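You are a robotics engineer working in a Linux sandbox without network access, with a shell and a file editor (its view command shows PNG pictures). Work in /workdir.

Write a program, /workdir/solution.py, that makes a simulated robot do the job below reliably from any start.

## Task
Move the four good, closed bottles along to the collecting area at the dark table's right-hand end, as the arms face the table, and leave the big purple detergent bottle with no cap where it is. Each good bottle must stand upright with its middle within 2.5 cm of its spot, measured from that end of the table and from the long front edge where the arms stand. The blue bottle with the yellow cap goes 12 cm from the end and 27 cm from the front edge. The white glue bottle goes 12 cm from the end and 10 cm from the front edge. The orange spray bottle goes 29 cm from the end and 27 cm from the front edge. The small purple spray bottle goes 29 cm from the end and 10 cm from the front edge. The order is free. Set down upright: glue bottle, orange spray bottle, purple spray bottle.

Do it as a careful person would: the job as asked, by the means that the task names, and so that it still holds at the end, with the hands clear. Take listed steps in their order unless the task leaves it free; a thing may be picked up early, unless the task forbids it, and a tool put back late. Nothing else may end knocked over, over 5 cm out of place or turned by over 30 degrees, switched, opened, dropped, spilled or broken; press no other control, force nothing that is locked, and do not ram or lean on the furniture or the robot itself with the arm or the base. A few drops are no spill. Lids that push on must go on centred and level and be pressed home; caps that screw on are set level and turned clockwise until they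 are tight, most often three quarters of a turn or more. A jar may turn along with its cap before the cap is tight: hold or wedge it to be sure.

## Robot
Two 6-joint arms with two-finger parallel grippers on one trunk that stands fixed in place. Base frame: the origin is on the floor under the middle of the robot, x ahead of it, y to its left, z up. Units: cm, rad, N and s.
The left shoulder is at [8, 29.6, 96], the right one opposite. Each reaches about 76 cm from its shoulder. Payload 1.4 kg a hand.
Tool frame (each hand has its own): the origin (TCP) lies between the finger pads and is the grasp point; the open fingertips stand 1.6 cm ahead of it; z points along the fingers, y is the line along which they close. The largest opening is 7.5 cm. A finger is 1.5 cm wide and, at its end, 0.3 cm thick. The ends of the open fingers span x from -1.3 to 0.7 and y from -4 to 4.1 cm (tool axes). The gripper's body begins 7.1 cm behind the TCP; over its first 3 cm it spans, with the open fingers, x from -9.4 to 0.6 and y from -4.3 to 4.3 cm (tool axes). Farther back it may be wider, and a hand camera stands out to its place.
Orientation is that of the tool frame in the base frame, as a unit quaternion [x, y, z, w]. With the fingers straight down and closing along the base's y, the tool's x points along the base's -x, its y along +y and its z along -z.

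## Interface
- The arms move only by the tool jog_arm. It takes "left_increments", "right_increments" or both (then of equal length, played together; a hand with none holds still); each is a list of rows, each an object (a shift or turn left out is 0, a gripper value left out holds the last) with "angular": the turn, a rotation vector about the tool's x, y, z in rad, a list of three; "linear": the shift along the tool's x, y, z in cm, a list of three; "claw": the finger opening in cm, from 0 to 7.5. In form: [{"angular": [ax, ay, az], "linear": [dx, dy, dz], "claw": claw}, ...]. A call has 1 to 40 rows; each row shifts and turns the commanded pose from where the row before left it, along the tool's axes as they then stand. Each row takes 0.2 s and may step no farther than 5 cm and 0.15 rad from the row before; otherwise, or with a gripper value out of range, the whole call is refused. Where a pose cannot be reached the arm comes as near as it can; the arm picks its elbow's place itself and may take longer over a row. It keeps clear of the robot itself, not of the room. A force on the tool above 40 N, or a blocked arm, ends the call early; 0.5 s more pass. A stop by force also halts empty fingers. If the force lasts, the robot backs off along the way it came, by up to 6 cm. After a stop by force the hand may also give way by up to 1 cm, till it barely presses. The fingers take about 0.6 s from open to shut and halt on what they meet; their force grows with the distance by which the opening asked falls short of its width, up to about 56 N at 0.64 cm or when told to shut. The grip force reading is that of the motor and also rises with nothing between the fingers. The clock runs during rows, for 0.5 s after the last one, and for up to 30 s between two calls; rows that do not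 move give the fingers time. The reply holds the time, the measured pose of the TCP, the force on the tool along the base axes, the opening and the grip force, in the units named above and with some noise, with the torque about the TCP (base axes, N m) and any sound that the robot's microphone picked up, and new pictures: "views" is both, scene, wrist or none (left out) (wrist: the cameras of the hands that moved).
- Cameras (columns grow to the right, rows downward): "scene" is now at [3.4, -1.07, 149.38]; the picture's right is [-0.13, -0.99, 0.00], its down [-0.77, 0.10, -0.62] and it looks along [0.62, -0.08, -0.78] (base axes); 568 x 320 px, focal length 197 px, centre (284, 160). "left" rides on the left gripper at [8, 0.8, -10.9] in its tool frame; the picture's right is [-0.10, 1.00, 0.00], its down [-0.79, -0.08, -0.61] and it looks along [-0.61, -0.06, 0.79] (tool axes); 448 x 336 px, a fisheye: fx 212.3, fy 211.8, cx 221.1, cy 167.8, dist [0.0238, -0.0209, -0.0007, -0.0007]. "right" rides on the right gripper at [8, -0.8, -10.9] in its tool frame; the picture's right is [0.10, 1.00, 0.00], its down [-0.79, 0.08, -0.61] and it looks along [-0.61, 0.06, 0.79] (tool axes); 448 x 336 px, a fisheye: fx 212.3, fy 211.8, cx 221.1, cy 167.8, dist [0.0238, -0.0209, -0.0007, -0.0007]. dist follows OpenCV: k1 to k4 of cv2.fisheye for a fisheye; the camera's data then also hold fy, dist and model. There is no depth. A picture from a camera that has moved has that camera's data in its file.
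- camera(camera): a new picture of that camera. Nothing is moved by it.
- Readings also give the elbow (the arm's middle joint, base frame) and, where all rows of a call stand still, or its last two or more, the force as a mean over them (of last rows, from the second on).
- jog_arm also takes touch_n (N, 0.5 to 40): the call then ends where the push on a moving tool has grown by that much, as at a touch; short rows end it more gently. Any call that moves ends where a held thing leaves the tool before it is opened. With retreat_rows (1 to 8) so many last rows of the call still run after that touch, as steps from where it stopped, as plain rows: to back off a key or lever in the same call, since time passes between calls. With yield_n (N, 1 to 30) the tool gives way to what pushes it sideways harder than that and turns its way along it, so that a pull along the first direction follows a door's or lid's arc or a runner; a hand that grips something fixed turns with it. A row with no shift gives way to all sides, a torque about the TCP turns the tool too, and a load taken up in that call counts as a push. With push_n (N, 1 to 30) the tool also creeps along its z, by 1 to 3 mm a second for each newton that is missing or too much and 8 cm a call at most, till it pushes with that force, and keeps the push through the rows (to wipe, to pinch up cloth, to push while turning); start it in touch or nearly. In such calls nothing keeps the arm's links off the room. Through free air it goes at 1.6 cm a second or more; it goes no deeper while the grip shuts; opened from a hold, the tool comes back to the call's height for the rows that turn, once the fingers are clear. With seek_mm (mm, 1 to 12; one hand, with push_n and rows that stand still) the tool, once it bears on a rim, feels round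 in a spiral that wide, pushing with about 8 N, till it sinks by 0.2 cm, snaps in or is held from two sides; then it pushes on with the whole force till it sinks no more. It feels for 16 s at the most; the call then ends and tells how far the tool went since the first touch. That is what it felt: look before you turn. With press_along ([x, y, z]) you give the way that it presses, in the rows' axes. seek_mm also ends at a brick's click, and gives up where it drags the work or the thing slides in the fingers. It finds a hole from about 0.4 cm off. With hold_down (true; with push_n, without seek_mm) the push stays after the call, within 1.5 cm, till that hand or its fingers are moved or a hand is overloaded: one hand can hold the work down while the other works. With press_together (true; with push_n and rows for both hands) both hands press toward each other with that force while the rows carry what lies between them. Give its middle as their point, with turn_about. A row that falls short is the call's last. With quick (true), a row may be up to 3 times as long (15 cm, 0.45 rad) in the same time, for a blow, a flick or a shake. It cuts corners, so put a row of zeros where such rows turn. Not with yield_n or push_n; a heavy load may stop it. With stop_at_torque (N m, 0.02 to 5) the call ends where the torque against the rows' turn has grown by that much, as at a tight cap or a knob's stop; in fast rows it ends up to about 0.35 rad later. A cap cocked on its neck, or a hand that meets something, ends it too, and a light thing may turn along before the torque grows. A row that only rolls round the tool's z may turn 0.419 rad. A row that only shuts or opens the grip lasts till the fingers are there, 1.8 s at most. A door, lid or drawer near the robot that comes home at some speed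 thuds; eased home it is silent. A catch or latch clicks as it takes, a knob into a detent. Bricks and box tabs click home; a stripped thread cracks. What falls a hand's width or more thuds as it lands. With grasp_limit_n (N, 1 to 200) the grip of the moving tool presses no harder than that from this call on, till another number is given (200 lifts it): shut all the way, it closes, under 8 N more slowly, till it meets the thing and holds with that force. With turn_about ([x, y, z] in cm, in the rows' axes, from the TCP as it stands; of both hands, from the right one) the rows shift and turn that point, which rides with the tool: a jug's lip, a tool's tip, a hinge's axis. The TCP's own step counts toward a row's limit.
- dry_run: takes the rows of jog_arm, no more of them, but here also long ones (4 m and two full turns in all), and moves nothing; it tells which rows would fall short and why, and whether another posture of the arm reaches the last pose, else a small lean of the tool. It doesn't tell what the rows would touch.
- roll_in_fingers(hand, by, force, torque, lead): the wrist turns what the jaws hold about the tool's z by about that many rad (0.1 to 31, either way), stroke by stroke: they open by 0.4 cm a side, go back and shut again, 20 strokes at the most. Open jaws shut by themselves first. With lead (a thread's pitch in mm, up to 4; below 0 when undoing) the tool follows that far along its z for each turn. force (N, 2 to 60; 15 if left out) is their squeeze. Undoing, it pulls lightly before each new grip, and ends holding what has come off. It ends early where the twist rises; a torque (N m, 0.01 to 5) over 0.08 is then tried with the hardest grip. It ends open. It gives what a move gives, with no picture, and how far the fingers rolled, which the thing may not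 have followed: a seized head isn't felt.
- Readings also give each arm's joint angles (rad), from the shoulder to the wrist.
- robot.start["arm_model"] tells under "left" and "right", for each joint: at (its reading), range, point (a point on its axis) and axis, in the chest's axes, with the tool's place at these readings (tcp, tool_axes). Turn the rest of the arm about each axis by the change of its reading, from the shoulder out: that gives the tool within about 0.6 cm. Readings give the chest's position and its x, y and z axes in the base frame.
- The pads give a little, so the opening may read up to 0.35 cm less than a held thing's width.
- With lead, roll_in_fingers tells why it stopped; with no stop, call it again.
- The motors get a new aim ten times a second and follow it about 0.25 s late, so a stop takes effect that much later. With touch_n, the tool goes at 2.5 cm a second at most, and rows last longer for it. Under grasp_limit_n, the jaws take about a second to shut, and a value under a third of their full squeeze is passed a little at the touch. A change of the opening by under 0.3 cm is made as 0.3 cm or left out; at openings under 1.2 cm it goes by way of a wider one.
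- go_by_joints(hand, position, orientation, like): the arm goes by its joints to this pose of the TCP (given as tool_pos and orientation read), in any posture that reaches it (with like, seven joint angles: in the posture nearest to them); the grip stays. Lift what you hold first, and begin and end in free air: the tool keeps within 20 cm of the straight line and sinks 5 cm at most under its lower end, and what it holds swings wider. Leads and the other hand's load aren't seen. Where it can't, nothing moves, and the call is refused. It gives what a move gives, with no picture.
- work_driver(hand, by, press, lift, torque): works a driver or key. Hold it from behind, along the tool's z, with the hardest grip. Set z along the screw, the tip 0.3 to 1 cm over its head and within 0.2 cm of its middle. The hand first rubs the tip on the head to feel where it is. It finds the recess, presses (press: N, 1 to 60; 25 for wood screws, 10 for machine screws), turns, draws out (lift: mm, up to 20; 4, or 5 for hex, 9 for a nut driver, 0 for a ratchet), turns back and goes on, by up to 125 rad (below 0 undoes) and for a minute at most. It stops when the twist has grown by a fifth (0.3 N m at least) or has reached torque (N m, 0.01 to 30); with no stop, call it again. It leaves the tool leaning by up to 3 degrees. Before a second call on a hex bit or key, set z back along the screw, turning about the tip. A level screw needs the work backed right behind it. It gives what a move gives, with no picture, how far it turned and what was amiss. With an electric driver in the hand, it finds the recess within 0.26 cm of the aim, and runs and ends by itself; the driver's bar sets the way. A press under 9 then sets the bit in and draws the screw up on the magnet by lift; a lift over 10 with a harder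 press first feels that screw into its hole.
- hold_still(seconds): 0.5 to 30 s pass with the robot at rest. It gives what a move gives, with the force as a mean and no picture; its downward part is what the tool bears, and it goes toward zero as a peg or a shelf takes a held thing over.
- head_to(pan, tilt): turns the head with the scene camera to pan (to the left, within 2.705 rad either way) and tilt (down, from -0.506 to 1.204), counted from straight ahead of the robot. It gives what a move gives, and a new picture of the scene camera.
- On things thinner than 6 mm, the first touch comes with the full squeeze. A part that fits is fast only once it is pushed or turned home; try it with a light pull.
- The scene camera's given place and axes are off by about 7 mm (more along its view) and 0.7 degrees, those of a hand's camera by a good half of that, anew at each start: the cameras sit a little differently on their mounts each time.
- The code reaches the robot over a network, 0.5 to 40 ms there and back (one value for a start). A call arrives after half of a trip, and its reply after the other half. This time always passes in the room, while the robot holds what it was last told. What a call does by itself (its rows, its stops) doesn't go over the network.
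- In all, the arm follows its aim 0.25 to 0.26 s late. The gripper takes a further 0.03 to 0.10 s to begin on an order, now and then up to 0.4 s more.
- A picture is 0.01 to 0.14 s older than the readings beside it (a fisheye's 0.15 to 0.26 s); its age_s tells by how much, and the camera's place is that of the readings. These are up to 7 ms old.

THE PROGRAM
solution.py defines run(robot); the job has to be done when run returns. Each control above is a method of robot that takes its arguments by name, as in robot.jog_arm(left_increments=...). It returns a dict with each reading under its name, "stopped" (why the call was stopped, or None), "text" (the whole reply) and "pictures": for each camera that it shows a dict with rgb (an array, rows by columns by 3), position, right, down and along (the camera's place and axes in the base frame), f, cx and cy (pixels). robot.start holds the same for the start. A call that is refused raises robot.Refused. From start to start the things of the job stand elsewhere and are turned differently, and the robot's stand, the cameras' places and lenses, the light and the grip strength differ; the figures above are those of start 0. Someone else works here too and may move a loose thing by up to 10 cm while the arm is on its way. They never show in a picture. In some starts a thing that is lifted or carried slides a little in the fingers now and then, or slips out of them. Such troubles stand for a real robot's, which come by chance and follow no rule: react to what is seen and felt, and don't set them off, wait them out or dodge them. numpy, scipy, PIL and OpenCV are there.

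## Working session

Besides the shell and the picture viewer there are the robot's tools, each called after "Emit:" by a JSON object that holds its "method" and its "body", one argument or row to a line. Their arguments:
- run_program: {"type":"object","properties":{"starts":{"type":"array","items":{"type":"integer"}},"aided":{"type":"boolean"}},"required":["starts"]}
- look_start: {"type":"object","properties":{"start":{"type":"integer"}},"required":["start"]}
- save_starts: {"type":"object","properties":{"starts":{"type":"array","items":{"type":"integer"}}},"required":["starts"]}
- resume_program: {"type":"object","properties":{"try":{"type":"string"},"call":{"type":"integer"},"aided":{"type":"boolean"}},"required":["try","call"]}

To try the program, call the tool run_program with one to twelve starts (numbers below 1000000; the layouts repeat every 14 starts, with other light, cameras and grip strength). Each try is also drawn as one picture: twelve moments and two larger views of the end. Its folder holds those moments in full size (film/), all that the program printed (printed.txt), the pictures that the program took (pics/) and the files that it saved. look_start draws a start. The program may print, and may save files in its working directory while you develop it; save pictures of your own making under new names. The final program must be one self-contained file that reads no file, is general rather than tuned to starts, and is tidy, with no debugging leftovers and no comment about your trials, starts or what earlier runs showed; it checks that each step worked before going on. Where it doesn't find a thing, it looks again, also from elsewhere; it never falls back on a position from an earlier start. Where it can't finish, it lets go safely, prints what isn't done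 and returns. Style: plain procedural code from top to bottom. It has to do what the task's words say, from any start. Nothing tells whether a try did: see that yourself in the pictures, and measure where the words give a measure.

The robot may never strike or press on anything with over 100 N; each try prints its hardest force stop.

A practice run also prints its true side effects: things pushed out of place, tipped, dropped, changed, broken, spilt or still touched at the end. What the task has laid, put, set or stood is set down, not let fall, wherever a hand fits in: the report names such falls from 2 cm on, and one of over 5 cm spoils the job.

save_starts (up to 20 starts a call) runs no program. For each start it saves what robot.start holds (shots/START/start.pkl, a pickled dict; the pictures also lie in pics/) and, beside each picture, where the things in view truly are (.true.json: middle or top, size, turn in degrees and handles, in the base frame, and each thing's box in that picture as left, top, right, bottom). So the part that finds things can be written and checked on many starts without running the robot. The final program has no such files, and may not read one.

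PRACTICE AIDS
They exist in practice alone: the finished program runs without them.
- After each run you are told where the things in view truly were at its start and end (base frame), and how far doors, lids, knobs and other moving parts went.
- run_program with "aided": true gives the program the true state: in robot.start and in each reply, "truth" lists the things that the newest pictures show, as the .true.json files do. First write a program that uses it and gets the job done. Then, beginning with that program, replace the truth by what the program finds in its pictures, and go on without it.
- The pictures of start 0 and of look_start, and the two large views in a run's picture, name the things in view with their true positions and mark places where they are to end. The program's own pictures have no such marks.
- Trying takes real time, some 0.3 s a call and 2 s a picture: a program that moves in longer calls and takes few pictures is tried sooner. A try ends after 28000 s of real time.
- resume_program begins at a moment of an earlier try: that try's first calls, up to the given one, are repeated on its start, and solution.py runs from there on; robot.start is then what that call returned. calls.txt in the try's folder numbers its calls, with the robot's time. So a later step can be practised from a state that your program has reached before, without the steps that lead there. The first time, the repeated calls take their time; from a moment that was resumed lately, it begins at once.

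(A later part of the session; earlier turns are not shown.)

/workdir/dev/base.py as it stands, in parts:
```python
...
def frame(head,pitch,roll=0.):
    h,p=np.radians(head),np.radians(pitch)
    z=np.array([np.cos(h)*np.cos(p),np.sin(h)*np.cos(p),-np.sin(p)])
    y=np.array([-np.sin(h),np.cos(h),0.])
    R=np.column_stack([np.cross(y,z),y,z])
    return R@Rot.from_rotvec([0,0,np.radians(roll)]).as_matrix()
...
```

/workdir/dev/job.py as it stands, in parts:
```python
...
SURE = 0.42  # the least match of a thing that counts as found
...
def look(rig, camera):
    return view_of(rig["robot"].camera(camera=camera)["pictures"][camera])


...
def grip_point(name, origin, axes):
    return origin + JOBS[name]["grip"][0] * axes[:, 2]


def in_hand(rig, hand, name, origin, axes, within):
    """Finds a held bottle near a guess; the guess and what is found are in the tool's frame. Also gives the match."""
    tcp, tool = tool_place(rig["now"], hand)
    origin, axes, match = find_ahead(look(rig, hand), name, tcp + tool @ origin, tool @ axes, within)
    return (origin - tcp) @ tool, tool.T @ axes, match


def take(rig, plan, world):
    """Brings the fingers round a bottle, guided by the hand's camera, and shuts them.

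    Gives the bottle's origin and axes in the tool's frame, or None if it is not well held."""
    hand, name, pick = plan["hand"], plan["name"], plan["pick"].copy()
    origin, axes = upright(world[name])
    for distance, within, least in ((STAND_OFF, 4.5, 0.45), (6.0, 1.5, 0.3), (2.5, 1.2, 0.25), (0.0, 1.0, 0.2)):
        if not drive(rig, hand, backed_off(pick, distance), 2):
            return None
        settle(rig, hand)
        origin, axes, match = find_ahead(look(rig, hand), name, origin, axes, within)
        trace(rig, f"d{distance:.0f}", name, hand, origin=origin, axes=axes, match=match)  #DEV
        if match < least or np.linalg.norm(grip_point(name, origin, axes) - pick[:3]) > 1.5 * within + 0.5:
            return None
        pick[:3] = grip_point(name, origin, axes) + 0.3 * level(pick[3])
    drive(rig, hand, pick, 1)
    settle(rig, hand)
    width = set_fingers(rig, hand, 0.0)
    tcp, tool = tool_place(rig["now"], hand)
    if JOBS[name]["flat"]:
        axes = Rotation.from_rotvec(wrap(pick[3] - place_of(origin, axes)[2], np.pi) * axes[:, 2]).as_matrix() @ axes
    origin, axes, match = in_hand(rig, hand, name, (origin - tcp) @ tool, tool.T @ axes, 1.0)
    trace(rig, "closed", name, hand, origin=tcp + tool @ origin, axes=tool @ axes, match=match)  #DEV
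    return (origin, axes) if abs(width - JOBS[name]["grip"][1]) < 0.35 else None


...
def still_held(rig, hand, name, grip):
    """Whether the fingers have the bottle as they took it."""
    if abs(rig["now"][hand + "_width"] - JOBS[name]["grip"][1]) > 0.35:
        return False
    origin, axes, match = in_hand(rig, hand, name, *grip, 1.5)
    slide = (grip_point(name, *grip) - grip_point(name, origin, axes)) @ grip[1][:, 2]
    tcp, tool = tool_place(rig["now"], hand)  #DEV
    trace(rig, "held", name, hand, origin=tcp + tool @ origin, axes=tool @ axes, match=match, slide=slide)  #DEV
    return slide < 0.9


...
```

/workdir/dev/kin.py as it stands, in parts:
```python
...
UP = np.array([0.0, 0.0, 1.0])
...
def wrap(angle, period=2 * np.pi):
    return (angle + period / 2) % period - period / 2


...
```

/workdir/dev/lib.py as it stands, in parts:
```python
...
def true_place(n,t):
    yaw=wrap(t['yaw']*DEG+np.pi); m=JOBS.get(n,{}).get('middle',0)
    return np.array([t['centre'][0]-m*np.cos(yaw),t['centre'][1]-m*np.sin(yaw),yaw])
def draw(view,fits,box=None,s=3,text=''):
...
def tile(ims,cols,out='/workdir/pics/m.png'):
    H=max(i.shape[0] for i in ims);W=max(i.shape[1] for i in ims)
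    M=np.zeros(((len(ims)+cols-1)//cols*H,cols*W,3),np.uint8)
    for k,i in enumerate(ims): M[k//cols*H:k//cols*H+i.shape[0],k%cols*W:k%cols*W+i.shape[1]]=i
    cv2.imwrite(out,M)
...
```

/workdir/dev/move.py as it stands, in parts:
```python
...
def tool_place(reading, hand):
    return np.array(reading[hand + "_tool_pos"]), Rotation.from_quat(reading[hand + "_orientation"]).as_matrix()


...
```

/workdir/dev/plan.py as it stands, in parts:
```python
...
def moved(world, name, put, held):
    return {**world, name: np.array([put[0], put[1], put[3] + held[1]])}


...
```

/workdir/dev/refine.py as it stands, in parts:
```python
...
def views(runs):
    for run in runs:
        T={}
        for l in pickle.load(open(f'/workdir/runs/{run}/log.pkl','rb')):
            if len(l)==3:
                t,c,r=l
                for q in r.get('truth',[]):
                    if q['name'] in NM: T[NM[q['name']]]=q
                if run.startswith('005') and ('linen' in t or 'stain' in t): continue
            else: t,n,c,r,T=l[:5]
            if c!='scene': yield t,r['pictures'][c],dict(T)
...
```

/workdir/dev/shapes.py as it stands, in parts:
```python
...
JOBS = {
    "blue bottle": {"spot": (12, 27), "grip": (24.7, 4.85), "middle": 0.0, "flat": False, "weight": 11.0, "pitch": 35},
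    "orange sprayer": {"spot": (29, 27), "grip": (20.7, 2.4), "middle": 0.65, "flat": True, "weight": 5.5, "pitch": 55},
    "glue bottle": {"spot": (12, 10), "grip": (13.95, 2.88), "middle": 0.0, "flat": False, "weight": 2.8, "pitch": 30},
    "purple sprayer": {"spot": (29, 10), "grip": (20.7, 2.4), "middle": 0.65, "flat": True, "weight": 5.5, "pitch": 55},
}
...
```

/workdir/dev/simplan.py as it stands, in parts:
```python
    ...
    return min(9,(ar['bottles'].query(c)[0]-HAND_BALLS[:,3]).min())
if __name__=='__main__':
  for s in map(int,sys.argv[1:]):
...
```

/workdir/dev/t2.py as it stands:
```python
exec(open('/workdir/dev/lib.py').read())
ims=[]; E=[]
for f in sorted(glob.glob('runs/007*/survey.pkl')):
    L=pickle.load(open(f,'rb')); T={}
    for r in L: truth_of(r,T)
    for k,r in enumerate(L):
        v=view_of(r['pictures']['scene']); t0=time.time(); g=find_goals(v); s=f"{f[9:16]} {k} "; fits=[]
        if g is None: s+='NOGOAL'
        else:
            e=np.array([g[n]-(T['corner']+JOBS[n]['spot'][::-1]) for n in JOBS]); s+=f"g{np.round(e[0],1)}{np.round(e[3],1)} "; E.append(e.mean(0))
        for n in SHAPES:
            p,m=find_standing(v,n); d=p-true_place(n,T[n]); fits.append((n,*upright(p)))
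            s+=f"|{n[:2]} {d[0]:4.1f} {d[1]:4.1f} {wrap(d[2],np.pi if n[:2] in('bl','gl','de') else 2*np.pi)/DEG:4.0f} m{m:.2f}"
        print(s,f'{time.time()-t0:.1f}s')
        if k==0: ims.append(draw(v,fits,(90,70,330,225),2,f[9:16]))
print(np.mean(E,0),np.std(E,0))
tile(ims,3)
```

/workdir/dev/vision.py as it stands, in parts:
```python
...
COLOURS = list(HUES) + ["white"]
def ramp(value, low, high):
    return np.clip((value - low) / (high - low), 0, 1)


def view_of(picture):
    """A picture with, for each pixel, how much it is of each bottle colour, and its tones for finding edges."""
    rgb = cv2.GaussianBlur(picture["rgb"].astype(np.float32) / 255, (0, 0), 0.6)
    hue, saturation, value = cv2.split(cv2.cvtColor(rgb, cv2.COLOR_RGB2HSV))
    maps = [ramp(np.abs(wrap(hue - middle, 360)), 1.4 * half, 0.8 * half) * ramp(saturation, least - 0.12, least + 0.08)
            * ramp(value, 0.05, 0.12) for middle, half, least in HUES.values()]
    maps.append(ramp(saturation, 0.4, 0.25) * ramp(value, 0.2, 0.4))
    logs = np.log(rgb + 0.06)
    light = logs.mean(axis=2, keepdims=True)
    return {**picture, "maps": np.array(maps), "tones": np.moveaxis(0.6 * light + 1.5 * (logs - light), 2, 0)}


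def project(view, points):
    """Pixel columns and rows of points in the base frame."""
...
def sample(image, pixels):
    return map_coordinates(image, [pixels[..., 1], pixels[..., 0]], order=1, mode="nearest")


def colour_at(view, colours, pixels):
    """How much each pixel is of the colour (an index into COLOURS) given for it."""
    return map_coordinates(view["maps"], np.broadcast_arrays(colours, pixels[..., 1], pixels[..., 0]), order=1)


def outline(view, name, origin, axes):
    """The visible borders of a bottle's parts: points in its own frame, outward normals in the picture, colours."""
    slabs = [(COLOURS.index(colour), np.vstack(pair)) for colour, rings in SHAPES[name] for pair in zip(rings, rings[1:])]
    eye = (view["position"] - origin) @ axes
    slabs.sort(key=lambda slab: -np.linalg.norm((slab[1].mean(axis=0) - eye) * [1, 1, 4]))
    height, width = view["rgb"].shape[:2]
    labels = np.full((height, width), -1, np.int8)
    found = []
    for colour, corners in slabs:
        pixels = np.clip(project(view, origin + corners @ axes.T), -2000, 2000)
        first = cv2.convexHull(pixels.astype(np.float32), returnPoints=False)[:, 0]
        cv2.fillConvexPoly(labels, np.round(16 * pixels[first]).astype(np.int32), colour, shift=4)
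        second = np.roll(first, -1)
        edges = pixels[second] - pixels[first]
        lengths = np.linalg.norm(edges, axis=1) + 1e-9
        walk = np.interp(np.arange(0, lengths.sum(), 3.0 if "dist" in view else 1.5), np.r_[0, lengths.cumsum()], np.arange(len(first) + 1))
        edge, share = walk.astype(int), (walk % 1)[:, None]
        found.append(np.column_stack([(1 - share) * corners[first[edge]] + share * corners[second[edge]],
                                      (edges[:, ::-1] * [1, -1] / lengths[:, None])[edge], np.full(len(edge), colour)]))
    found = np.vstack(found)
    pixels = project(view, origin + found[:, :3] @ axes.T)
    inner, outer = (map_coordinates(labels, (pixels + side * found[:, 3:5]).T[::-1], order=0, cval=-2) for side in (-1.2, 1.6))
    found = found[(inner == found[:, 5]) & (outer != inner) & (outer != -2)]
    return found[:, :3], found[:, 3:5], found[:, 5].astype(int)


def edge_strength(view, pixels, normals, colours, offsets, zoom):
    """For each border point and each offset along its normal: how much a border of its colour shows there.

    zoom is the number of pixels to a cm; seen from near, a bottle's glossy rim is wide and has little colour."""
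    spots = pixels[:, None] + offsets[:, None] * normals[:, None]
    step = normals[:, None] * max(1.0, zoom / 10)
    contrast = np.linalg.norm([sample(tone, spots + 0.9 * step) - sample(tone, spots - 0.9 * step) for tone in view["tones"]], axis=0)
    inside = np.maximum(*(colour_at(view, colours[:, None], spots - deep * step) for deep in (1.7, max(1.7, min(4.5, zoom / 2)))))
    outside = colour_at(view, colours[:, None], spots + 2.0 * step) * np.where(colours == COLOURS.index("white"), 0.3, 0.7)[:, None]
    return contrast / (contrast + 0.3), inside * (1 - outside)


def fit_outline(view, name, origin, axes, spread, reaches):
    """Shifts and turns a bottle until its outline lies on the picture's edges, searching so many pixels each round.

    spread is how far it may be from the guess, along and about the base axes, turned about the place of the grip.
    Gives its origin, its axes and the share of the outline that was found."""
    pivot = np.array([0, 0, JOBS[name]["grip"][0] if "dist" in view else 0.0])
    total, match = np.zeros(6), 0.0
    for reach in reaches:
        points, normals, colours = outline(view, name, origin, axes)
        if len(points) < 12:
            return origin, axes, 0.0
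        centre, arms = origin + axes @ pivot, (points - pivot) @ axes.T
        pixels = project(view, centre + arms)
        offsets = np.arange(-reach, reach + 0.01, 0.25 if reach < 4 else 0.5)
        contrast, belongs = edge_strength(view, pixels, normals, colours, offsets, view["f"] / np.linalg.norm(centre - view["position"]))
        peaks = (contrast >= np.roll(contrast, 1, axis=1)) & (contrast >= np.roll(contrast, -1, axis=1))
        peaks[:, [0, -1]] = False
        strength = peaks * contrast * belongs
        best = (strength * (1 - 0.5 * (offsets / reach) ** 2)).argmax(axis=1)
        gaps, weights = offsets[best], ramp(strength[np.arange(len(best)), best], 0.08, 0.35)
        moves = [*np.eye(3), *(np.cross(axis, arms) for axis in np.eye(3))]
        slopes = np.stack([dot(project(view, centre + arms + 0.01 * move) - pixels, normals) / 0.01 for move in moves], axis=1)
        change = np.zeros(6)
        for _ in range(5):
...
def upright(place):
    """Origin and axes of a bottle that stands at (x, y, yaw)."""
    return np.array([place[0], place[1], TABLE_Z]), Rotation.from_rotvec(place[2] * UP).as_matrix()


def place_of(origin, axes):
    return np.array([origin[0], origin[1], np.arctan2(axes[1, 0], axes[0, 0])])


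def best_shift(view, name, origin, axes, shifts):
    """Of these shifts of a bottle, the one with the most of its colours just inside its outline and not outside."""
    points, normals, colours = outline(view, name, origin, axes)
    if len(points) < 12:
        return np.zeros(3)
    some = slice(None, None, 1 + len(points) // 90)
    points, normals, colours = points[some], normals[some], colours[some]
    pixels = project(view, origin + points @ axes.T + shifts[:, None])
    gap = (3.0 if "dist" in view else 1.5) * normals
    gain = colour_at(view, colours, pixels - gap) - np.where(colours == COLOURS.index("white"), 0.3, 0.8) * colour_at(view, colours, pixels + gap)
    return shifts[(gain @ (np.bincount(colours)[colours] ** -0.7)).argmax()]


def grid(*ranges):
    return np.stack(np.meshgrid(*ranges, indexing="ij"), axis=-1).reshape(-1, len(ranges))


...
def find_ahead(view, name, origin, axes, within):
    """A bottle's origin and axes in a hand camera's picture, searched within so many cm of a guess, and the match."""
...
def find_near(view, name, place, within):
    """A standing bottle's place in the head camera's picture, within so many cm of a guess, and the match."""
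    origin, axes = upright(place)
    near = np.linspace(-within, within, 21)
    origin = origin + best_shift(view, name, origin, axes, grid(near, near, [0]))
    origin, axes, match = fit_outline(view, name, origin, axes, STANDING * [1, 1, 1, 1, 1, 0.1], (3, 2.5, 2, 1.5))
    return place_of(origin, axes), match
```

View /workdir/runs/008_start1/film.png

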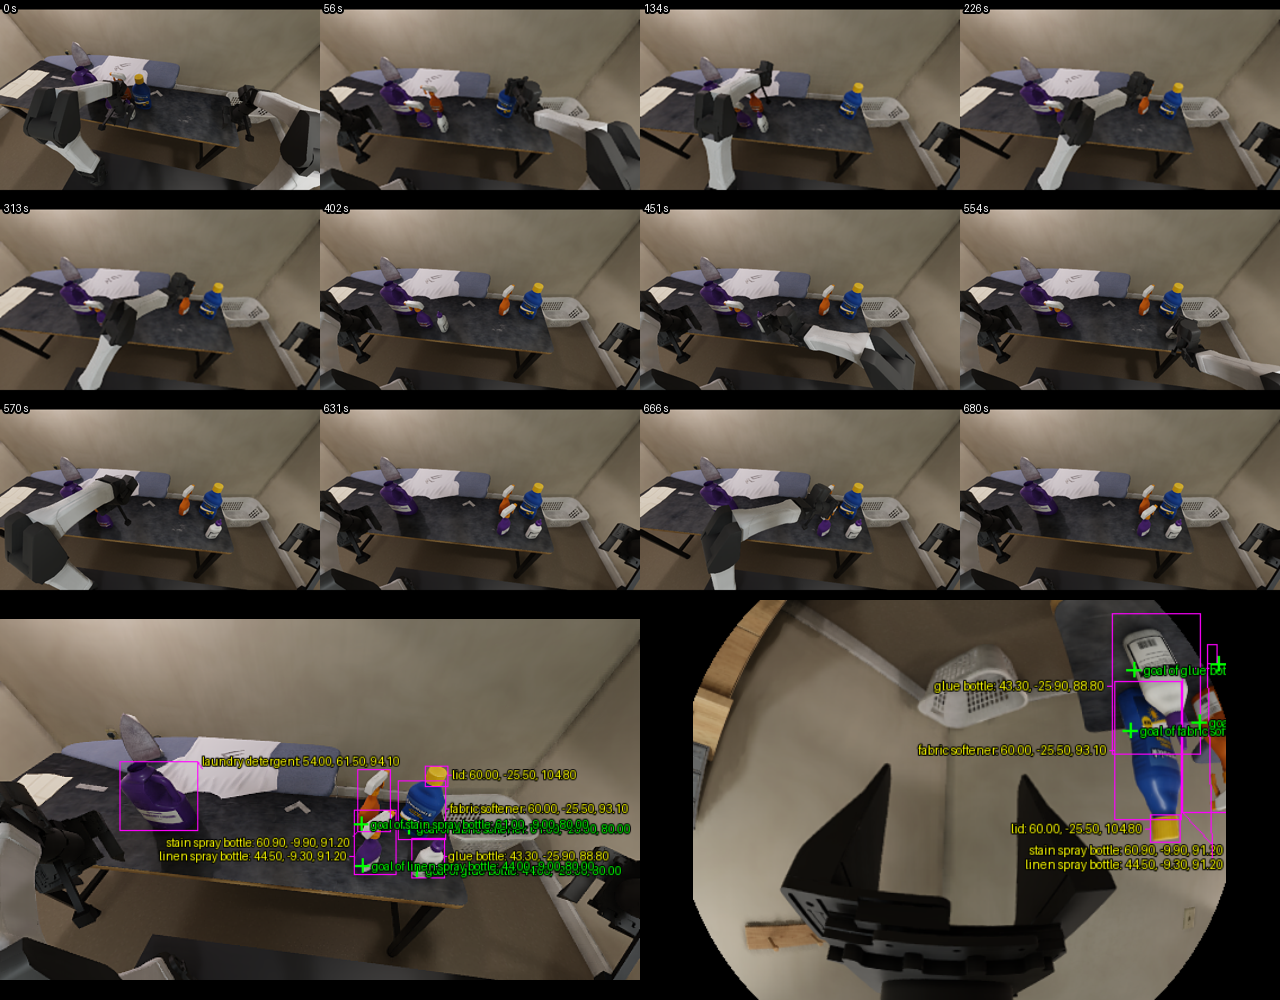

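```bash
cd /workdir && cat > dev/show.py <<'EOF'
exec(open('/workdir/dev/lib.py').read())
L=pickle.load(open(f'runs/{sys.argv[1]}/log.pkl','rb')); calls=list(map(int,sys.argv[2:])); ims=[]
for e in L:
    if e['call'] in calls and e.get('pic') is not None:
        v=view_of(e['pic']); n=e['name']; t=f"{e['call']} {e['tag']} m{e['match']:.2f}"
        if 'origin' in e: ims.append(draw(v,[(n,e['origin'],e['axes'])],(100,0,350,250),1.3,t))
        elif n!='table':
            u=project(v,np.r_[e['place'][:2],90]); ims.append(draw(v,[(n,*upright(e['place']))],(max(0,u[0]-40),max(0,u[1]-40),u[0]+40,u[1]+40),4,t))
tile(ims,4)
EOF
python3 dev/show.py 008_start1 20 29 257 260 279 300 348 350 118 163 211 358
```

```text
(no output)
```

View /workdir/pics/m.png

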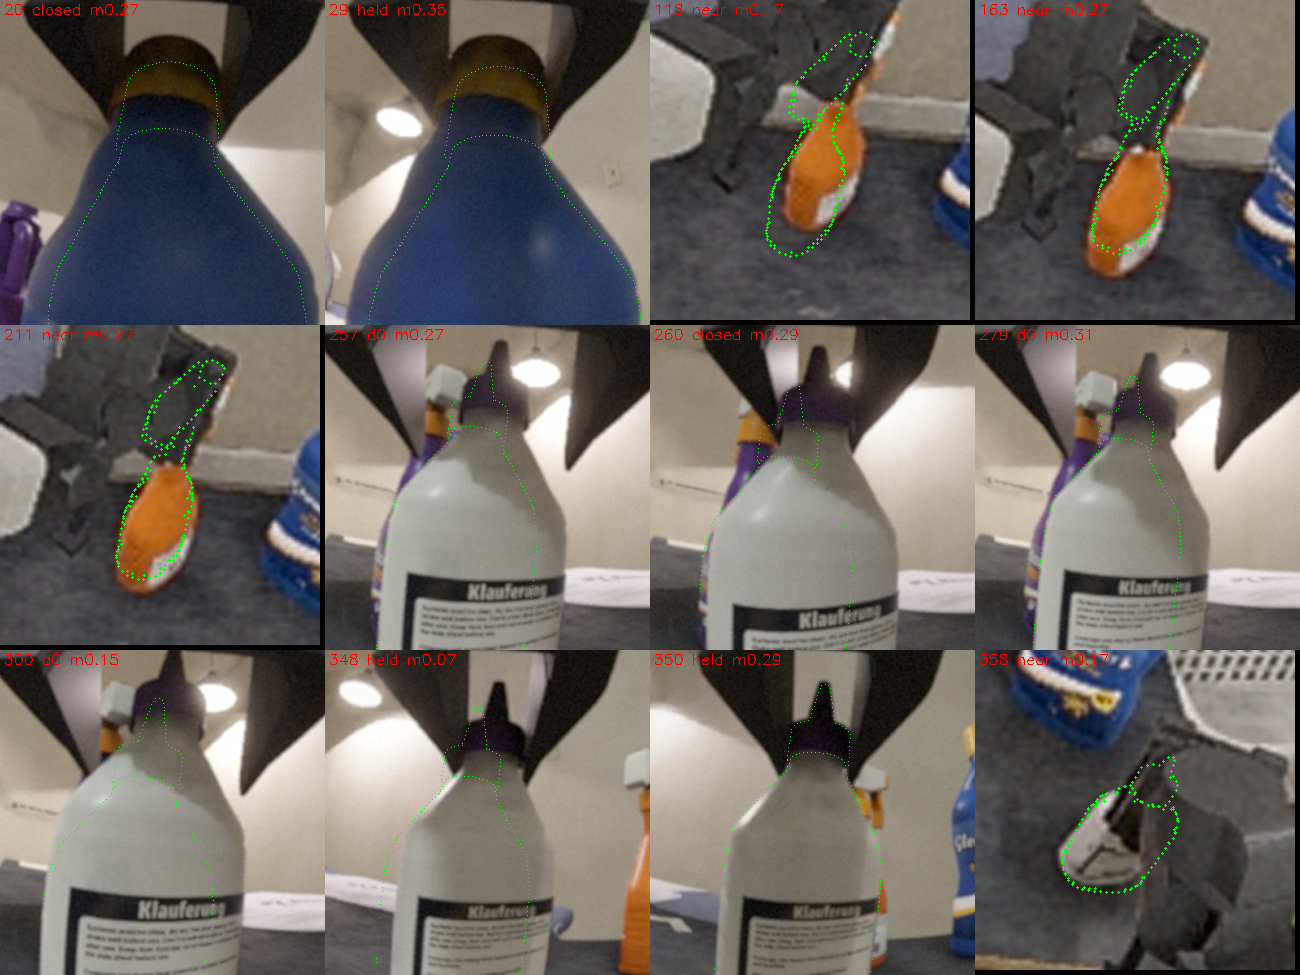

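```bash
cd /workdir && python3 - <<'EOF'
s=open('dev/vision.py').read()
s=s.replace('''    maps.append(ramp(saturation, 0.4, 0.25) * ramp(value, 0.2, 0.4))
''','''    maps.append(ramp(saturation, 0.4, 0.25) * ramp(value, 0.2, 0.4))
    if "dist" in picture:  # in the shadow of the hand, a cap or a head is too dark to tell its colour
        for colour, darkest in (("yellow", 0.12), ("purple", 0.12), ("white", 0.3)):
            maps[COLOURS.index(colour)] = np.maximum(maps[COLOURS.index(colour)], 0.55 * ramp(value, darkest + 0.08, darkest))
''')
s=s.replace('''    found = found[(inner == found[:, 5]) & (outer != inner) & (outer != -2)]''','''    found = found[(inner == found[:, 5]) & (outer != inner) & (outer != -2) & (found[:, 2] < view.get("up to", np.inf))]''')
a=s.index('def edge_strength'); b=s.index('def fit_outline')
s=s[:a]+'''def edge_strength(view, pixels, normals, colours, step, zoom):
    """How much contrast, and how much of the right colour, there is across an outline, over so many pixels each way.

    zoom is the number of pixels to a cm: seen from near, a bottle's glossy rim is wide and has little colour."""
    contrast = np.linalg.norm([sample(tone, pixels + step * normals) - sample(tone, pixels - step * normals) for tone in view["tones"]], axis=0)
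    inside = np.maximum(*(colour_at(view, colours, pixels - deep * normals) for deep in (step + 0.8, max(step + 0.8, 0.45 * zoom))))
    outside = colour_at(view, colours, pixels + (step + 1.1) * normals) * np.where(colours == COLOURS.index("white"), 0.3, 0.7)
    return contrast / (contrast + 0.3), inside * (1 - outside)


'''+s[b:]
s=s.replace('''        contrast, belongs = edge_strength(view, pixels, normals, colours, offsets, view["f"] / np.linalg.norm(centre - view["position"]))
''','''        zoom = view["f"] / np.linalg.norm(centre - view["position"])
        contrast, belongs = edge_strength(view, pixels[:, None] + offsets[:, None] * normals[:, None], normals[:, None], colours[:, None],
                                          max(0.9, 0.09 * zoom), zoom)
''')
a=s.index('def best_shift'); b=s.index('def grid')
s=s[:a]+'''def best_shift(view, name, origin, axes, shifts):
    """Of these shifts of a bottle, the one that brings most of its outline onto borders of its colours."""
    points, normals, colours = outline(view, name, origin, axes)
    if len(points) < 12:
        return np.zeros(3)
    some = slice(None, None, 1 + len(points) // 120)
    points, normals, colours = origin + points[some] @ axes.T, normals[some], colours[some]
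    zoom = view["f"] / np.linalg.norm(points.mean(axis=0) - view["position"])
    contrast, belongs = edge_strength(view, project(view, points + shifts[:, None]), normals, colours, 2.5 if "dist" in view else 1.2, zoom)
    return shifts[((contrast * (0.15 + belongs)) @ (np.bincount(colours)[colours] ** -0.5)).argmax()]


'''+s[b:]
s=s.replace('''    """A standing bottle's place in the head camera's picture, within so many cm of a guess, and the match."""
    origin, axes = upright(place)
''','''    """The place of a bottle with a hand round its top in the head camera's picture, near a guess, and the match."""
    view = {**view, "up to": 0.45 * JOBS[name]["grip"][0]}
    origin, axes = upright(place)
''').replace("near = np.linspace(-within, within, 21)\n    origin = origin + best_shift(view, name, origin, axes, grid(near","near = np.arange(-within, within + 0.1, 0.3)\n    origin = origin + best_shift(view, name, origin, axes, grid(near")
open('dev/vision.py','w').write(s)
EOF
cat > dev/replay.py <<'EOF'
exec(open('/workdir/dev/lib.py').read())
np.set_printoptions(precision=1)
WITHIN={'d11':4.5,'d6':1.5,'d2':1.2,'d0':1.0}
def replay(run,only=None,show=()):
    L=pickle.load(open(f'/workdir/runs/{run}/log.pkl','rb')); ims=[]; W={}; line=''; out=[]
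    for e in L:
        tag,n=e['tag'],e['name']
        if tag=='seen' and e['match']>SURE: W[n]=e['place']
        if tag=='plan': plan=e['plan']; line and print(line); line=''
        if 'origin' not in e or (only and n[:2] not in only): continue
        h=e['hand']; tcp,tool=tool_place(e['now'],h)
        rig={'now':e['now'],'robot':type('R',(),{'camera':lambda s,camera:{'pictures':{camera:e['pic']}}})()}
        if tag=='d11': o,a=upright(W[n]); line=f"{run[4:]} {n[:2]}/{h[0]} {e['call']}"
        if tag in WITHIN: o,a,m=find_ahead(view_of(e['pic']),n,o,a,WITHIN[tag])
        elif tag=='closed':
            ro,ra,m=closed_grip(rig,h,n,o,a); grip=(ro,ra); o,a=tcp+tool@ro,tool@ra
        else:
            ro,ra,m=held_grip(rig,h,n,grip); o,a=tcp+tool@ro,tool@ra
        g=grip_point(n,o,a)
        if tag in WITHIN:
            if tag=='d11': g0=g
            line+=f" {tag}:{m:.2f}"+('' if tag=='d11' else f"{(g-g0)@tool}".replace('  ',' ')); g0=g
        elif tag=='closed': line+=f"\n     closed w{e['now'][h+'_width']}:{m:.2f}{(g-tcp)@tool} was{(g0-tcp)@tool} |"
        else: line+=f" {m:.2f}/{(grip_point(n,*grip)-grip_point(n,ro,ra))@grip[1][:,2]:.1f}"
        out.append((tag,n,m))
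        if e['call'] in show: ims.append(draw(view_of(e['pic']),[(n,o,a)],(100,0,350,250),1.3,f"{e['call']} {tag} m{m:.2f}"))
    print(line)
    if ims: tile(ims,4)
    return out
if __name__=='__main__':
    for run in sys.argv[1].split(','): replay(run,sys.argv[2].split(',') if len(sys.argv)>2 else None,list(map(int,sys.argv[3:])))
EOF
cat > dev/near.py <<'EOF'
exec(open('/workdir/dev/lib.py').read())
np.set_printoptions(precision=1)
for run in sys.argv[1:]:
    L=pickle.load(open(f'/workdir/runs/{run}/log.pkl','rb')); off={}; s=run[4:]
    for e in L:
        if e['tag']=='seen' and e['name'] in JOBS and e['match']>SURE: off[e['name']]=e['place'][:2]-true_place(e['name'],e['T'][e['name']])[:2]
    for e in L:
        if e['tag']=='plan': plan=e['plan']
        if e['tag']=='near':
            n=e['name']; p,m=find_near(view_of(e['pic']),n,moved({},n,plan['put'],plan['held'])[n],4.0)
            s+=f" | {e['call']} {n[:2]} {m:.2f} {p[:2]-true_place(n,e['T'][n])[:2]-off[n]}"
    print(s)
EOF
python3 - <<'EOF'
s=open('/workdir/dev/job.py').read()
a=s.index('def in_hand'); b=s.index('def take')
s=s[:a]+'''def in_hand(rig, hand, name, origin, axes, shifts, spread):
    """Finds a held bottle at one of these shifts from a guess, all in the tool's frame. Also gives the match."""
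    view, (tcp, tool) = look(rig, hand), tool_place(rig["now"], hand)
    origin, axes = tcp + tool @ origin, tool @ axes
    origin = origin + best_shift(view, name, origin, axes, shifts @ tool.T)
    origin, axes, match = fit_outline(view, name, origin, axes, spread, (6, 4, 3, 3))
    return (origin - tcp) @ tool, tool.T @ axes, match


def closed_grip(rig, hand, name, origin, axes):
    """How the fingers hold a bottle that stood there before they shut, centred it and squared it."""
    tcp, tool = tool_place(rig["now"], hand)
    origin, axes = (origin - tcp) @ tool, tool.T @ axes
    if JOBS[name]["flat"]:
        axes = axes @ Rotation.from_rotvec(wrap(np.arctan2(axes[1, 1], axes[1, 0]) - np.pi / 2, np.pi) * UP).as_matrix()
    origin[1] -= grip_point(name, origin, axes)[1]
    shifts = grid(np.linspace(-1.5, 1.5, 21), np.linspace(-0.6, 0.6, 9), np.linspace(-1.2, 1.2, 9))
    return in_hand(rig, hand, name, origin, axes, shifts, np.array([1, 1, 1, 0.05, 0.05, 0.15]))


def held_grip(rig, hand, name, grip):
    shifts = np.outer(np.arange(-3, 0.5, 0.1), grip[1][:, 2])
    return in_hand(rig, hand, name, *grip, shifts, np.array([0.1, 0.1, 0.3, 0.04, 0.04, 0.02]))


'''+s[b:]
s=s.replace('''    tcp, tool = tool_place(rig["now"], hand)
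    if JOBS[name]["flat"]:
        axes = Rotation.from_rotvec(wrap(pick[3] - place_of(origin, axes)[2], np.pi) * axes[:, 2]).as_matrix() @ axes
    origin, axes, match = in_hand(rig, hand, name, (origin - tcp) @ tool, tool.T @ axes, 1.0)
''','''    origin, axes, match = closed_grip(rig, hand, name, origin, axes)
    tcp, tool = tool_place(rig["now"], hand)  #DEV
''').replace('in_hand(rig, hand, name, *grip, 1.5)','held_grip(rig, hand, name, grip)')
open('/workdir/dev/job.py','w').write(s)
EOF
python3 dev/replay.py 008_start33,008_start1 bl,gl,or,pu 20 29 257 260 279 300 348 350; python3 dev/near.py 008_start1 008_start33
```

```text
start33 bl/r 9 d11:0.99 d6:0.98[ 0.2 0.1 -0.7] d2:0.90[ 0.  0. -0.3] d0:0.83[ 0.2 0.1 -0.3]
     closed w4.82:0.62[-0.9  0.1 -0.5] was[-0.8  0.2 -0.3] | 0.63/0.0 0.65/0.0
start33 bl/r 45 d11:0.94 d6:0.96[ 0.3 -0. -0.5] d2:0.96[ 0.1 0.1 -0.2] d0:0.95[ 0.  0. -0.2]
     closed w4.75:0.91[ 0.3  0.1 -0.4] was[ 0.3 -0.1 -0.3] | 0.91/0.1 0.93/-0.0 0.88/0.0 0.86/0.1 0.86/0.0 0.83/0.0
start33 or/r 97 d11:0.76 d6:0.55[-0.1 -0. -0. ] d2:0.70[ 0.2 -0. -0.1] d0:0.75[-0.2 0.2 0. ]
     closed w2.38:0.83[ 0.3  0.1 -0.2] was[ 0.3  0.1 -0.2] |
start33 or/r 121 d11:0.83 d6:0.68[-0.  0.1 -0.2] d2:0.65[-0.2 0.  0.6] d0:0.70[ 0.4 0.3 -0.5]
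     closed w2.38:0.77[-0.5  0.1 -0.2] was[-0.5  0.1 -0.1] | 0.78/-0.0 0.74/-0.0 0.75/0.1 0.77/0.2 0.80/0.5 0.80/0.5
start33 gl/r 169 d11:0.88 d6:0.89[ 0.5 0.2 -1. ] d2:0.85[ 0.1 -0. -0.3] d0:0.76[ 0.1 0.1 -0.2]
     closed w2.74:0.74[ 0.6  0.2 -0.5] was[ 0.6 -0.  -0.4] | 0.71/0.0 0.75/0.0 0.74/-0.0 0.77/0.0 0.84/0.0 0.81/0.0 0.76/0.0
start33 pu/r 217 d11:0.88 d6:0.83[-0.3 0.1 -0.3] d2:0.83[-0.  0.1 -0.1] d0:0.86[-0.1 0.  0. ]
     closed w2.38:0.90[ 0.5  0.1 -0.7] was[ 0.4  0.1 -0.5] | 0.92/-0.0
start33 pu/r 243 d11:0.79 d6:0.80[ 0.1 0.2 -0.8] d2:0.85[-0.3 0.3 1.2] d0:0.83[ 0.  0.1 -0.1]
     closed w2.38:0.81[ 0.5  0.1 -0.2] was[ 0.5  0.  -0.3] | 0.81/-0.0 0.76/0.6 0.86/0.7 0.86/0.7 0.85/0.6 0.84/0.6
start1 bl/r 9 d11:0.93 d6:0.72[-0.9 0. -0.4] d2:0.59[-0.1 0.1 -0.3] d0:0.55[-0.2 0.1 -0.3]
     closed w4.81:0.43[-0.1  0.1 -0.8] was[-0.2 -0.1 -0.5] | 0.45/0.1 0.46/-0.1 0.44/-0.1 0.53/-0.1 0.52/-0.1 0.47/-0.1 0.52/-0.0 0.53/-0.0 0.53/-0.0 0.52/0.0 0.51/-0.0
start1 or/l 80 d11:0.80 d6:0.79[ 0.1 0.2 -1.2] d2:0.78[ 0.4 0.1 -0.1] d0:0.73[ 0.3 0.1 -0.1]
     closed w2.39:0.87[-0.6 -0.3  0.3] was[-0.1  0.3 -0. ] | 0.88/0.0 0.87/0.1 0.85/0.1 0.86/0.0 0.87/0.1 0.86/0.1 0.86/0.1
start1 or/l 129 d11:0.86 d6:0.74[ 0.7 -0.1 -1.1] d2:0.84[-0.1 -0.1 -0.1] d0:0.71[ 0.2 -0.1 0. ]
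     closed w2.39:0.76[ 0.3 -0.3 -0.3] was[ 0.2 -0.1 -0.3] | 0.76/0.0 0.77/0.0 0.77/0.0 0.76/0.0 0.75/-0.0 0.77/0.0
start1 or/l 187 d11:0.95 d6:0.73[ 0.5 -0.4 -0.9] d2:0.76[ 0. -0.1 -0. ] d0:0.66[ 0.1 -0.1 0.2]
     closed w2.39:0.78[-0.1 -0.3 -0.7] was[-0.1 -0.  -0.5] | 0.78/-0.0 0.78/0.0 0.77/0.0 0.78/0.0 0.79/0.0 0.78/0.0
start1 gl/r 248 d11:0.80 d6:0.77[-0.4 0.3 -0.4] d2:0.79[-0.4 0.2 -0.2] d0:0.70[-0.2 0.4 -0.7]
     closed w2.52:0.73[ 1.2  0.  -2.9] was[ 1.4 -0.7 -2.7] |
start1 gl/r 270 d11:0.82 d6:0.78[-0.6 0.2 -0.2] d2:0.84[-0.3 0.3 -0.2] d0:0.75[-0.4 0.2 -0. ]
     closed w2.44:0.67[-0.1  0.  -4. ] was[ 0.3 -0.8 -2.9] |
start1 gl/r 292 d11:0.78 d6:0.80[-0.5 0.1 -0.3] d2:0.80[-0.3 0.1 -0.2] d0:0.69[-0.7 0.6 -0.7]
start1 gl/r 308 d11:0.81 d6:0.76[-0.5 0.2 -0. ] d2:0.79[-0.4 0.1 -0.1] d0:0.71[-0.4 0.5 -0.7]
start1 gl/r 325 d11:0.81 d6:0.78[-0.5 0.2 -0.4] d2:0.82[-0.3 0. -0.2] d0:0.83[-0.2 0.1 -0.1]
     closed w2.83:0.78[-0.4  0.  -0.7] was[-0.4  0.  -0.5] | 0.82/0.0 0.61/-0.1 0.65/-0.1 0.63/-0.1 0.70/-0.2 0.74/-0.1 0.69/-0.1
start1 pu/l 368 d11:0.74 d6:0.80[-0.1 0.4 0.6] d2:0.80[0. 0.2 0.2] d0:0.75[0.1 0.1 0.1]
     closed w2.39:0.89[-0.1 -0.3  0.1] was[ 0.1  0.2 -0.2] | 0.89/-0.0 0.90/0.0 0.89/0.0 0.87/-0.0 0.88/0.4 0.85/0.4 0.73/1.1
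start1 pu/l 412 d11:0.89 d6:0.82[ 0.1 -0.1 0.3] d2:0.75[ 0. -0.1 0.3] d0:0.76[-0.1 -0.1 0.1]
     closed w2.39:0.78[ 0.3 -0.3 -0.3] was[ 0.3  0.1 -0.3] | 0.78/0.0 0.80/0.0
start1 | 44 bl 0.77 [-0.3  0.5] | 59 bl 0.72 [-0.2  0.5] | 118 or 0.60 [0.8 0.6] | 153 or 0.51 [ 3.3 -0.1] | 163 or 0.63 [ 3.9 -0.3] | 211 or 0.55 [2.2 0.2] | 223 or 0.55 [ 3.3 -0. ] | 358 gl 0.43 [0.1 0.8] | 432 pu 0.67 [0.2 0.1]
start33 | 72 bl 0.65 [0.4 0.1] | 86 bl 0.73 [0.3 0.3] | 150 or 0.91 [-0.4  0.1] | 159 or 0.86 [-0.4 -0.1] | 198 gl 1.00 [-0.4  0.4] | 206 gl 0.98 [-0.1  0.3] | 269 pu 0.71 [-0.2  0.1] | 281 pu 0.70 [-0.2 -0.1]
```

View /workdir/pics/m.png

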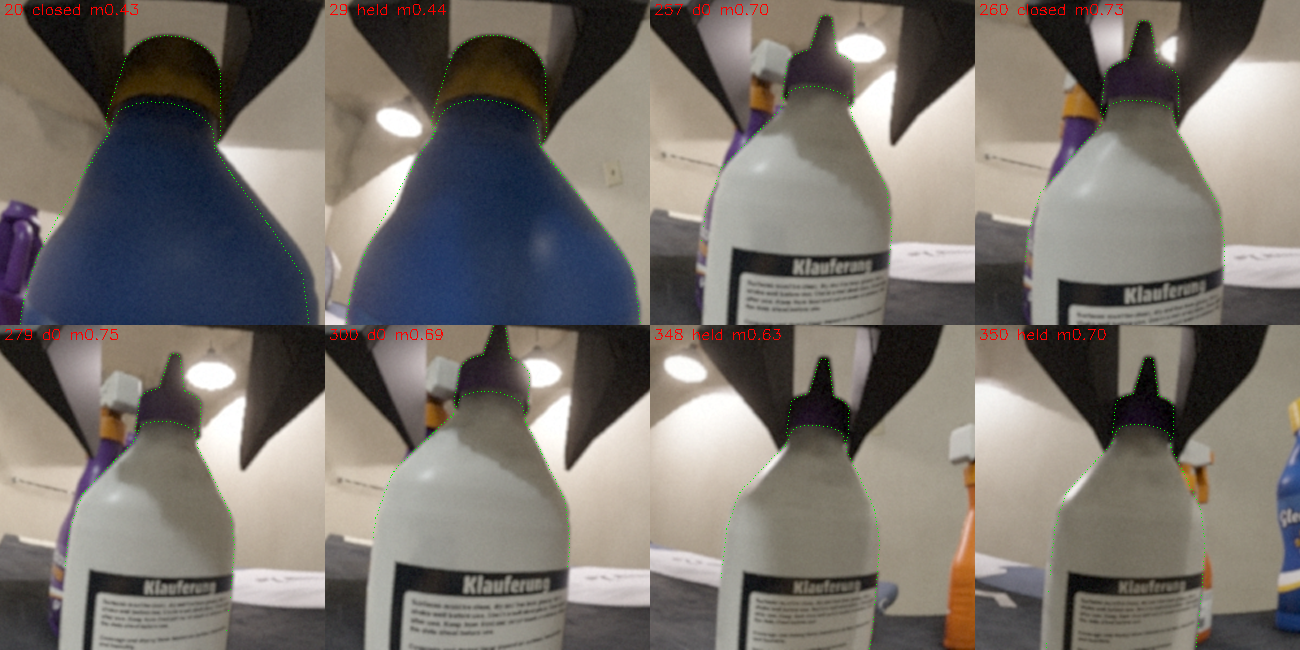

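```bash
cd /workdir && python3 - <<'EOF'
s=open('dev/vision.py').read()
s=s.replace('''    view = {**view, "up to": 0.45 * JOBS[name]["grip"][0]}
    origin, axes = upright(place)
    near = np.arange(-within, within + 0.1, 0.3)
''','''    origin, axes = upright(place)
    near = np.arange(-within, within + 0.1, 0.3)
    light = view["tones"].mean(axis=0)
    label = ramp(light - np.median(sample(light, project(view, origin + 2.5 * grid(near, near, [0])))), 0.3, 0.55)
    view = {**view, "maps": np.maximum(view["maps"], label), "up to": 0.45 * JOBS[name]["grip"][0]}
''')
open('dev/vision.py','w').write(s)
EOF
python3 dev/near.py 008_start1 008_start33; python3 dev/t2.py | awk '{print}' | grep -oE 'm[0-9.]+' | tr -d m | paste - - - - - | sort | awk '{for(i=1;i<=5;i++){if(NR==1||$i<m[i])m[i]=$i}} END{print "min match",m[1],m[2],m[3],m[4],m[5]}'; grep -vE ' (d11|d6|d2|d0) ' runs/008_start33/printed.txt | cut -c1-150 | sed 's/  */ /g' | head -44
```

```text
start1 | 44 bl 0.82 [-0.4  0.5] | 59 bl 0.78 [-0.1  0.6] | 118 or 0.72 [ 0.2 -0.2] | 153 or 0.68 [0.1 0.3] | 163 or 0.73 [0.  0.4] | 211 or 0.69 [-0.3  0.5] | 223 or 0.71 [-0.1  0.6] | 358 gl 0.43 [0.1 0.8] | 432 pu 0.89 [ 0.2 -0. ]
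start33 | 72 bl 0.73 [0.4 0.1] | 86 bl 0.85 [0.2 0.3] | 150 or 0.87 [-0.3  0.1] | 159 or 0.85 [-0.4 -0.1] | 198 gl 1.00 [-0.4  0.4] | 206 gl 0.98 [-0.1  0.3] | 269 pu 0.72 [-0.2  0.1] | 281 pu 0.73 [-0.3 -0.1]
min match     
PLAN blue bottle right [ 69.1 4.8 104.7 28.9 0. ] [ 60.6 -24.9 104.7 5.3 0. ] c2
21 closed bl m0.29 err[ 0.1 -0.1 -0.8] z105.0 L0.0 w4.82 grip[-1.2 -0.3 0.7] | [69.2, 4.4] tilt0 foot0.0
25 held bl m0.29 err[ 0.1 -0. 0.2] z107.4 L12.0 w4.82 grip[-1.2 -0.2 0.7] slide-0.0 | [69.4, 4.8] tilt1 foot1.4
29 held bl m0.46 err[-0.3 0.6 0.4] z107.4 L10.5 w4.82 grip[-0.9 0.1 -0.4] slide0.3 | [66.7, -1.7] tilt1 foot1.7
 !! call 30 stopped in row 7 (right hand): the held thing left the tool; the commanded pose is now the measured one []
34 down bl err[-0.1 0.1 0.3] z104.3 L0.0 w0.0
36 open bl err[ 0.2 -1. 0.5] z104.5 L0.0 w7.45
PLAN blue bottle right [ 65.1 -4.7 104.7 23.1 15. ] [ 60.4 -24.9 104.7 5.4 15. ] c1
55 closed bl m0.83 err[0.1 0.1 0.2] z105.9 L0.0 w4.75 grip[ 0.3 0.1 -0.4] | [65.3, -5.2] tilt0 foot0.0
58 held bl m0.88 err[ 0.2 0. -0.1] z108.0 L11.0 w4.75 grip[ 0.3 0.2 -0.4] slide0.1 | [65.4, -5.2] tilt0 foot1.4
62 held bl m0.87 err[ 0.5 0.4 -0.3] z107.7 L11.9 w4.75 grip[ 0.3 0.1 -0.4] slide-0.0 | [64.0, -11.3] tilt1 foot1.1
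65 held bl m0.86 err[0.6 0.5 0.1] z107.8 L11.2 w4.75 grip[ 0.3 0.1 -0.4] slide0.0 | [62.5, -17.8] tilt1 foot1.4
67 held bl m0.82 err[0.7 0.4 0.2] z107.9 L11.2 w4.75 grip[ 0.3 0.1 -0.4] slide0.1 | [60.8, -24.5] tilt1 foot1.5
71 down bl err[-0.1 0.2 0.1] z105.9 L0.0 w4.72
72 near bl m0.47 miss[ 0.7 -0.7] place[ 59.7 -24.2 1.1] | [60.3, -24.8] tilt2 foot-0.1
75 held bl m0.83 err[-0.1 -0. -0.3] z107.8 L12.0 w4.72 grip[ 0.3 0.1 -0.4] slide0.0 | [59.9, -25.0] tilt1 foot1.4
80 held bl m0.82 err[-0.7 -0. 0.3] z108.3 L9.4 w4.72 grip[ 0.3 0.1 -0.4] slide0.0 | [60.0, -25.6] tilt1 foot2.1
85 down bl err[0.2 0.1 0. ] z105.8 L0.0 w4.72
86 near bl m0.53 miss[0. 0.1] place[ 60.4 -24.9 1.1] | [61.0, -25.6] tilt1 foot0.0
88 open bl err[0.2 0.1 0.1] z105.8 L0.0 w7.49
PLAN orange sprayer right [ 57.9 14. 100.7 85.3 0. ] [ 60.2 -8.1 100.7 22. 0. ] c3
107 closed or m0.59 err[ 0.1 -0. 0.3] z101.6 L0.0 w2.38 grip[ 0.3 0.1 -0.3] | [57.4, 14.3] tilt0 foot0.0
 !! call 109 stopped in row 14 (right hand): the held thing left the tool; the commanded pose is now the measured one []
109 lost or err[0. 0. 0.] z107.5 L0.0 w0.0
111 open or err[ 0. -0. 0.] z107.5 L0.0 w7.49
PLAN orange sprayer right [ 56.9 13.5 100.7 80.5 5. ] [ 60.2 -8.1 100.7 22. 5. ] c2
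133 closed or m0.56 err[ 0.1 -0. -0.6] z100.7 L0.0 w2.38 grip[-0.7 0.1 -0.6] | [56.6, 14.0] tilt0 foot0.0
137 held or m0.60 err[0.2 0. 0.3] z103.2 L6.4 w2.38 grip[-0.7 0.1 -0.5] slide-0.0 | [56.9, 14.2] tilt1 foot2.2
141 held or m0.53 err[-0.1 0.3 0.2] z102.9 L4.8 w2.38 grip[-0.8 0.1 -0.5] slide-0.1 | [57.4, 7.3] tilt0 foot2.0
144 held or m0.54 err[-0. 0.2 -0.2] z102.4 L5.3 w2.38 grip[-0.5 0.1 -0.3] slide0.2 | [59.0, -0.2] tilt0 foot1.3
146 held or m0.56 err[0. 0.5 0. ] z102.6 L5.3 w2.38 grip[-0.6 0.1 -0.4] slide0.1 | [60.6, -7.4] tilt1 foot1.5
149 down or err[-0.2 0.3 0.1] z101.2 L0.0 w2.38
150 near or m0.49 miss[ 0.4 -0.8] place[59.8 -7.3 0.4] | [60.6, -7.5] tilt1 foot-0.1
153 held or m0.60 err[-0.1 0.1 -0. ] z103.4 L5.9 w2.38 grip[-0.2 0.1 -0.3] slide0.5 | [60.4, -7.7] tilt1 foot1.9
155 held or m0.57 err[-0.2 0.1 0.1] z103.4 L5.9 w2.38 grip[-0.2 0.1 -0.3] slide0.6 | [60.7, -8.5] tilt1 foot2.0
158 down or err[-0.2 0.2 0. ] z101.1 L0.0 w2.38
159 near or m0.46 miss[0.4 0.3] place[59.8 -8.4 0.4] | [60.7, -8.5] tilt1 foot0.0
161 open or err[-0.2 0.2 0. ] z101.1 L0.0 w7.49
PLAN glue bottle right [42.3 6.3 94. 45. 25. ] [ 43.4 -24.5 94. -11.7 25. ] c2
179 closed gl m0.63 err[0.2 0.2 0.4] z95.4 L0.0 w2.74 grip[ 0.6 0.1 -0.5] | [41.8, 5.6] tilt1 foot0.0
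183 held gl m0.59 err[ 0.2 0.3 -0.2] z97.4 L3.3 w2.74 grip[ 0.7 0.2 -0.6] slide0.1 | [41.7, 5.7] tilt1 foot1.8
186 held gl m0.63 err[0.2 0.7 0.2] z97.6 L2.8 w2.74 grip[ 0.7 0.1 -0.6] slide0.0 | [41.7, -1.3] tilt1 foot2.2
188 held gl m0.63 err[0.4 0.5 0.3] z97.5 L2.8 w2.74 grip[ 0.6 0. -0.5] slide-0.1 | [42.2, -8.9] tilt1 foot2.2
191 held gl m0.56 err[0.3 0.5 0.1] z97.3 L2.3 w2.74 grip[ 0.7 0.2 -0.7] slide0.0 | [42.4, -16.3] tilt0 foot2.0Traceback (most recent call last):
  File "/workdir/dev/t2.py", line 7, in <module>
    v=view_of(r['pictures']['scene']); t0=time.time(); g=find_goals(v); s=f"{f[9:16]} {k} "; fits=[]
                                                         ^^^^^^^^^^
NameError: name 'find_goals' is not defined
```

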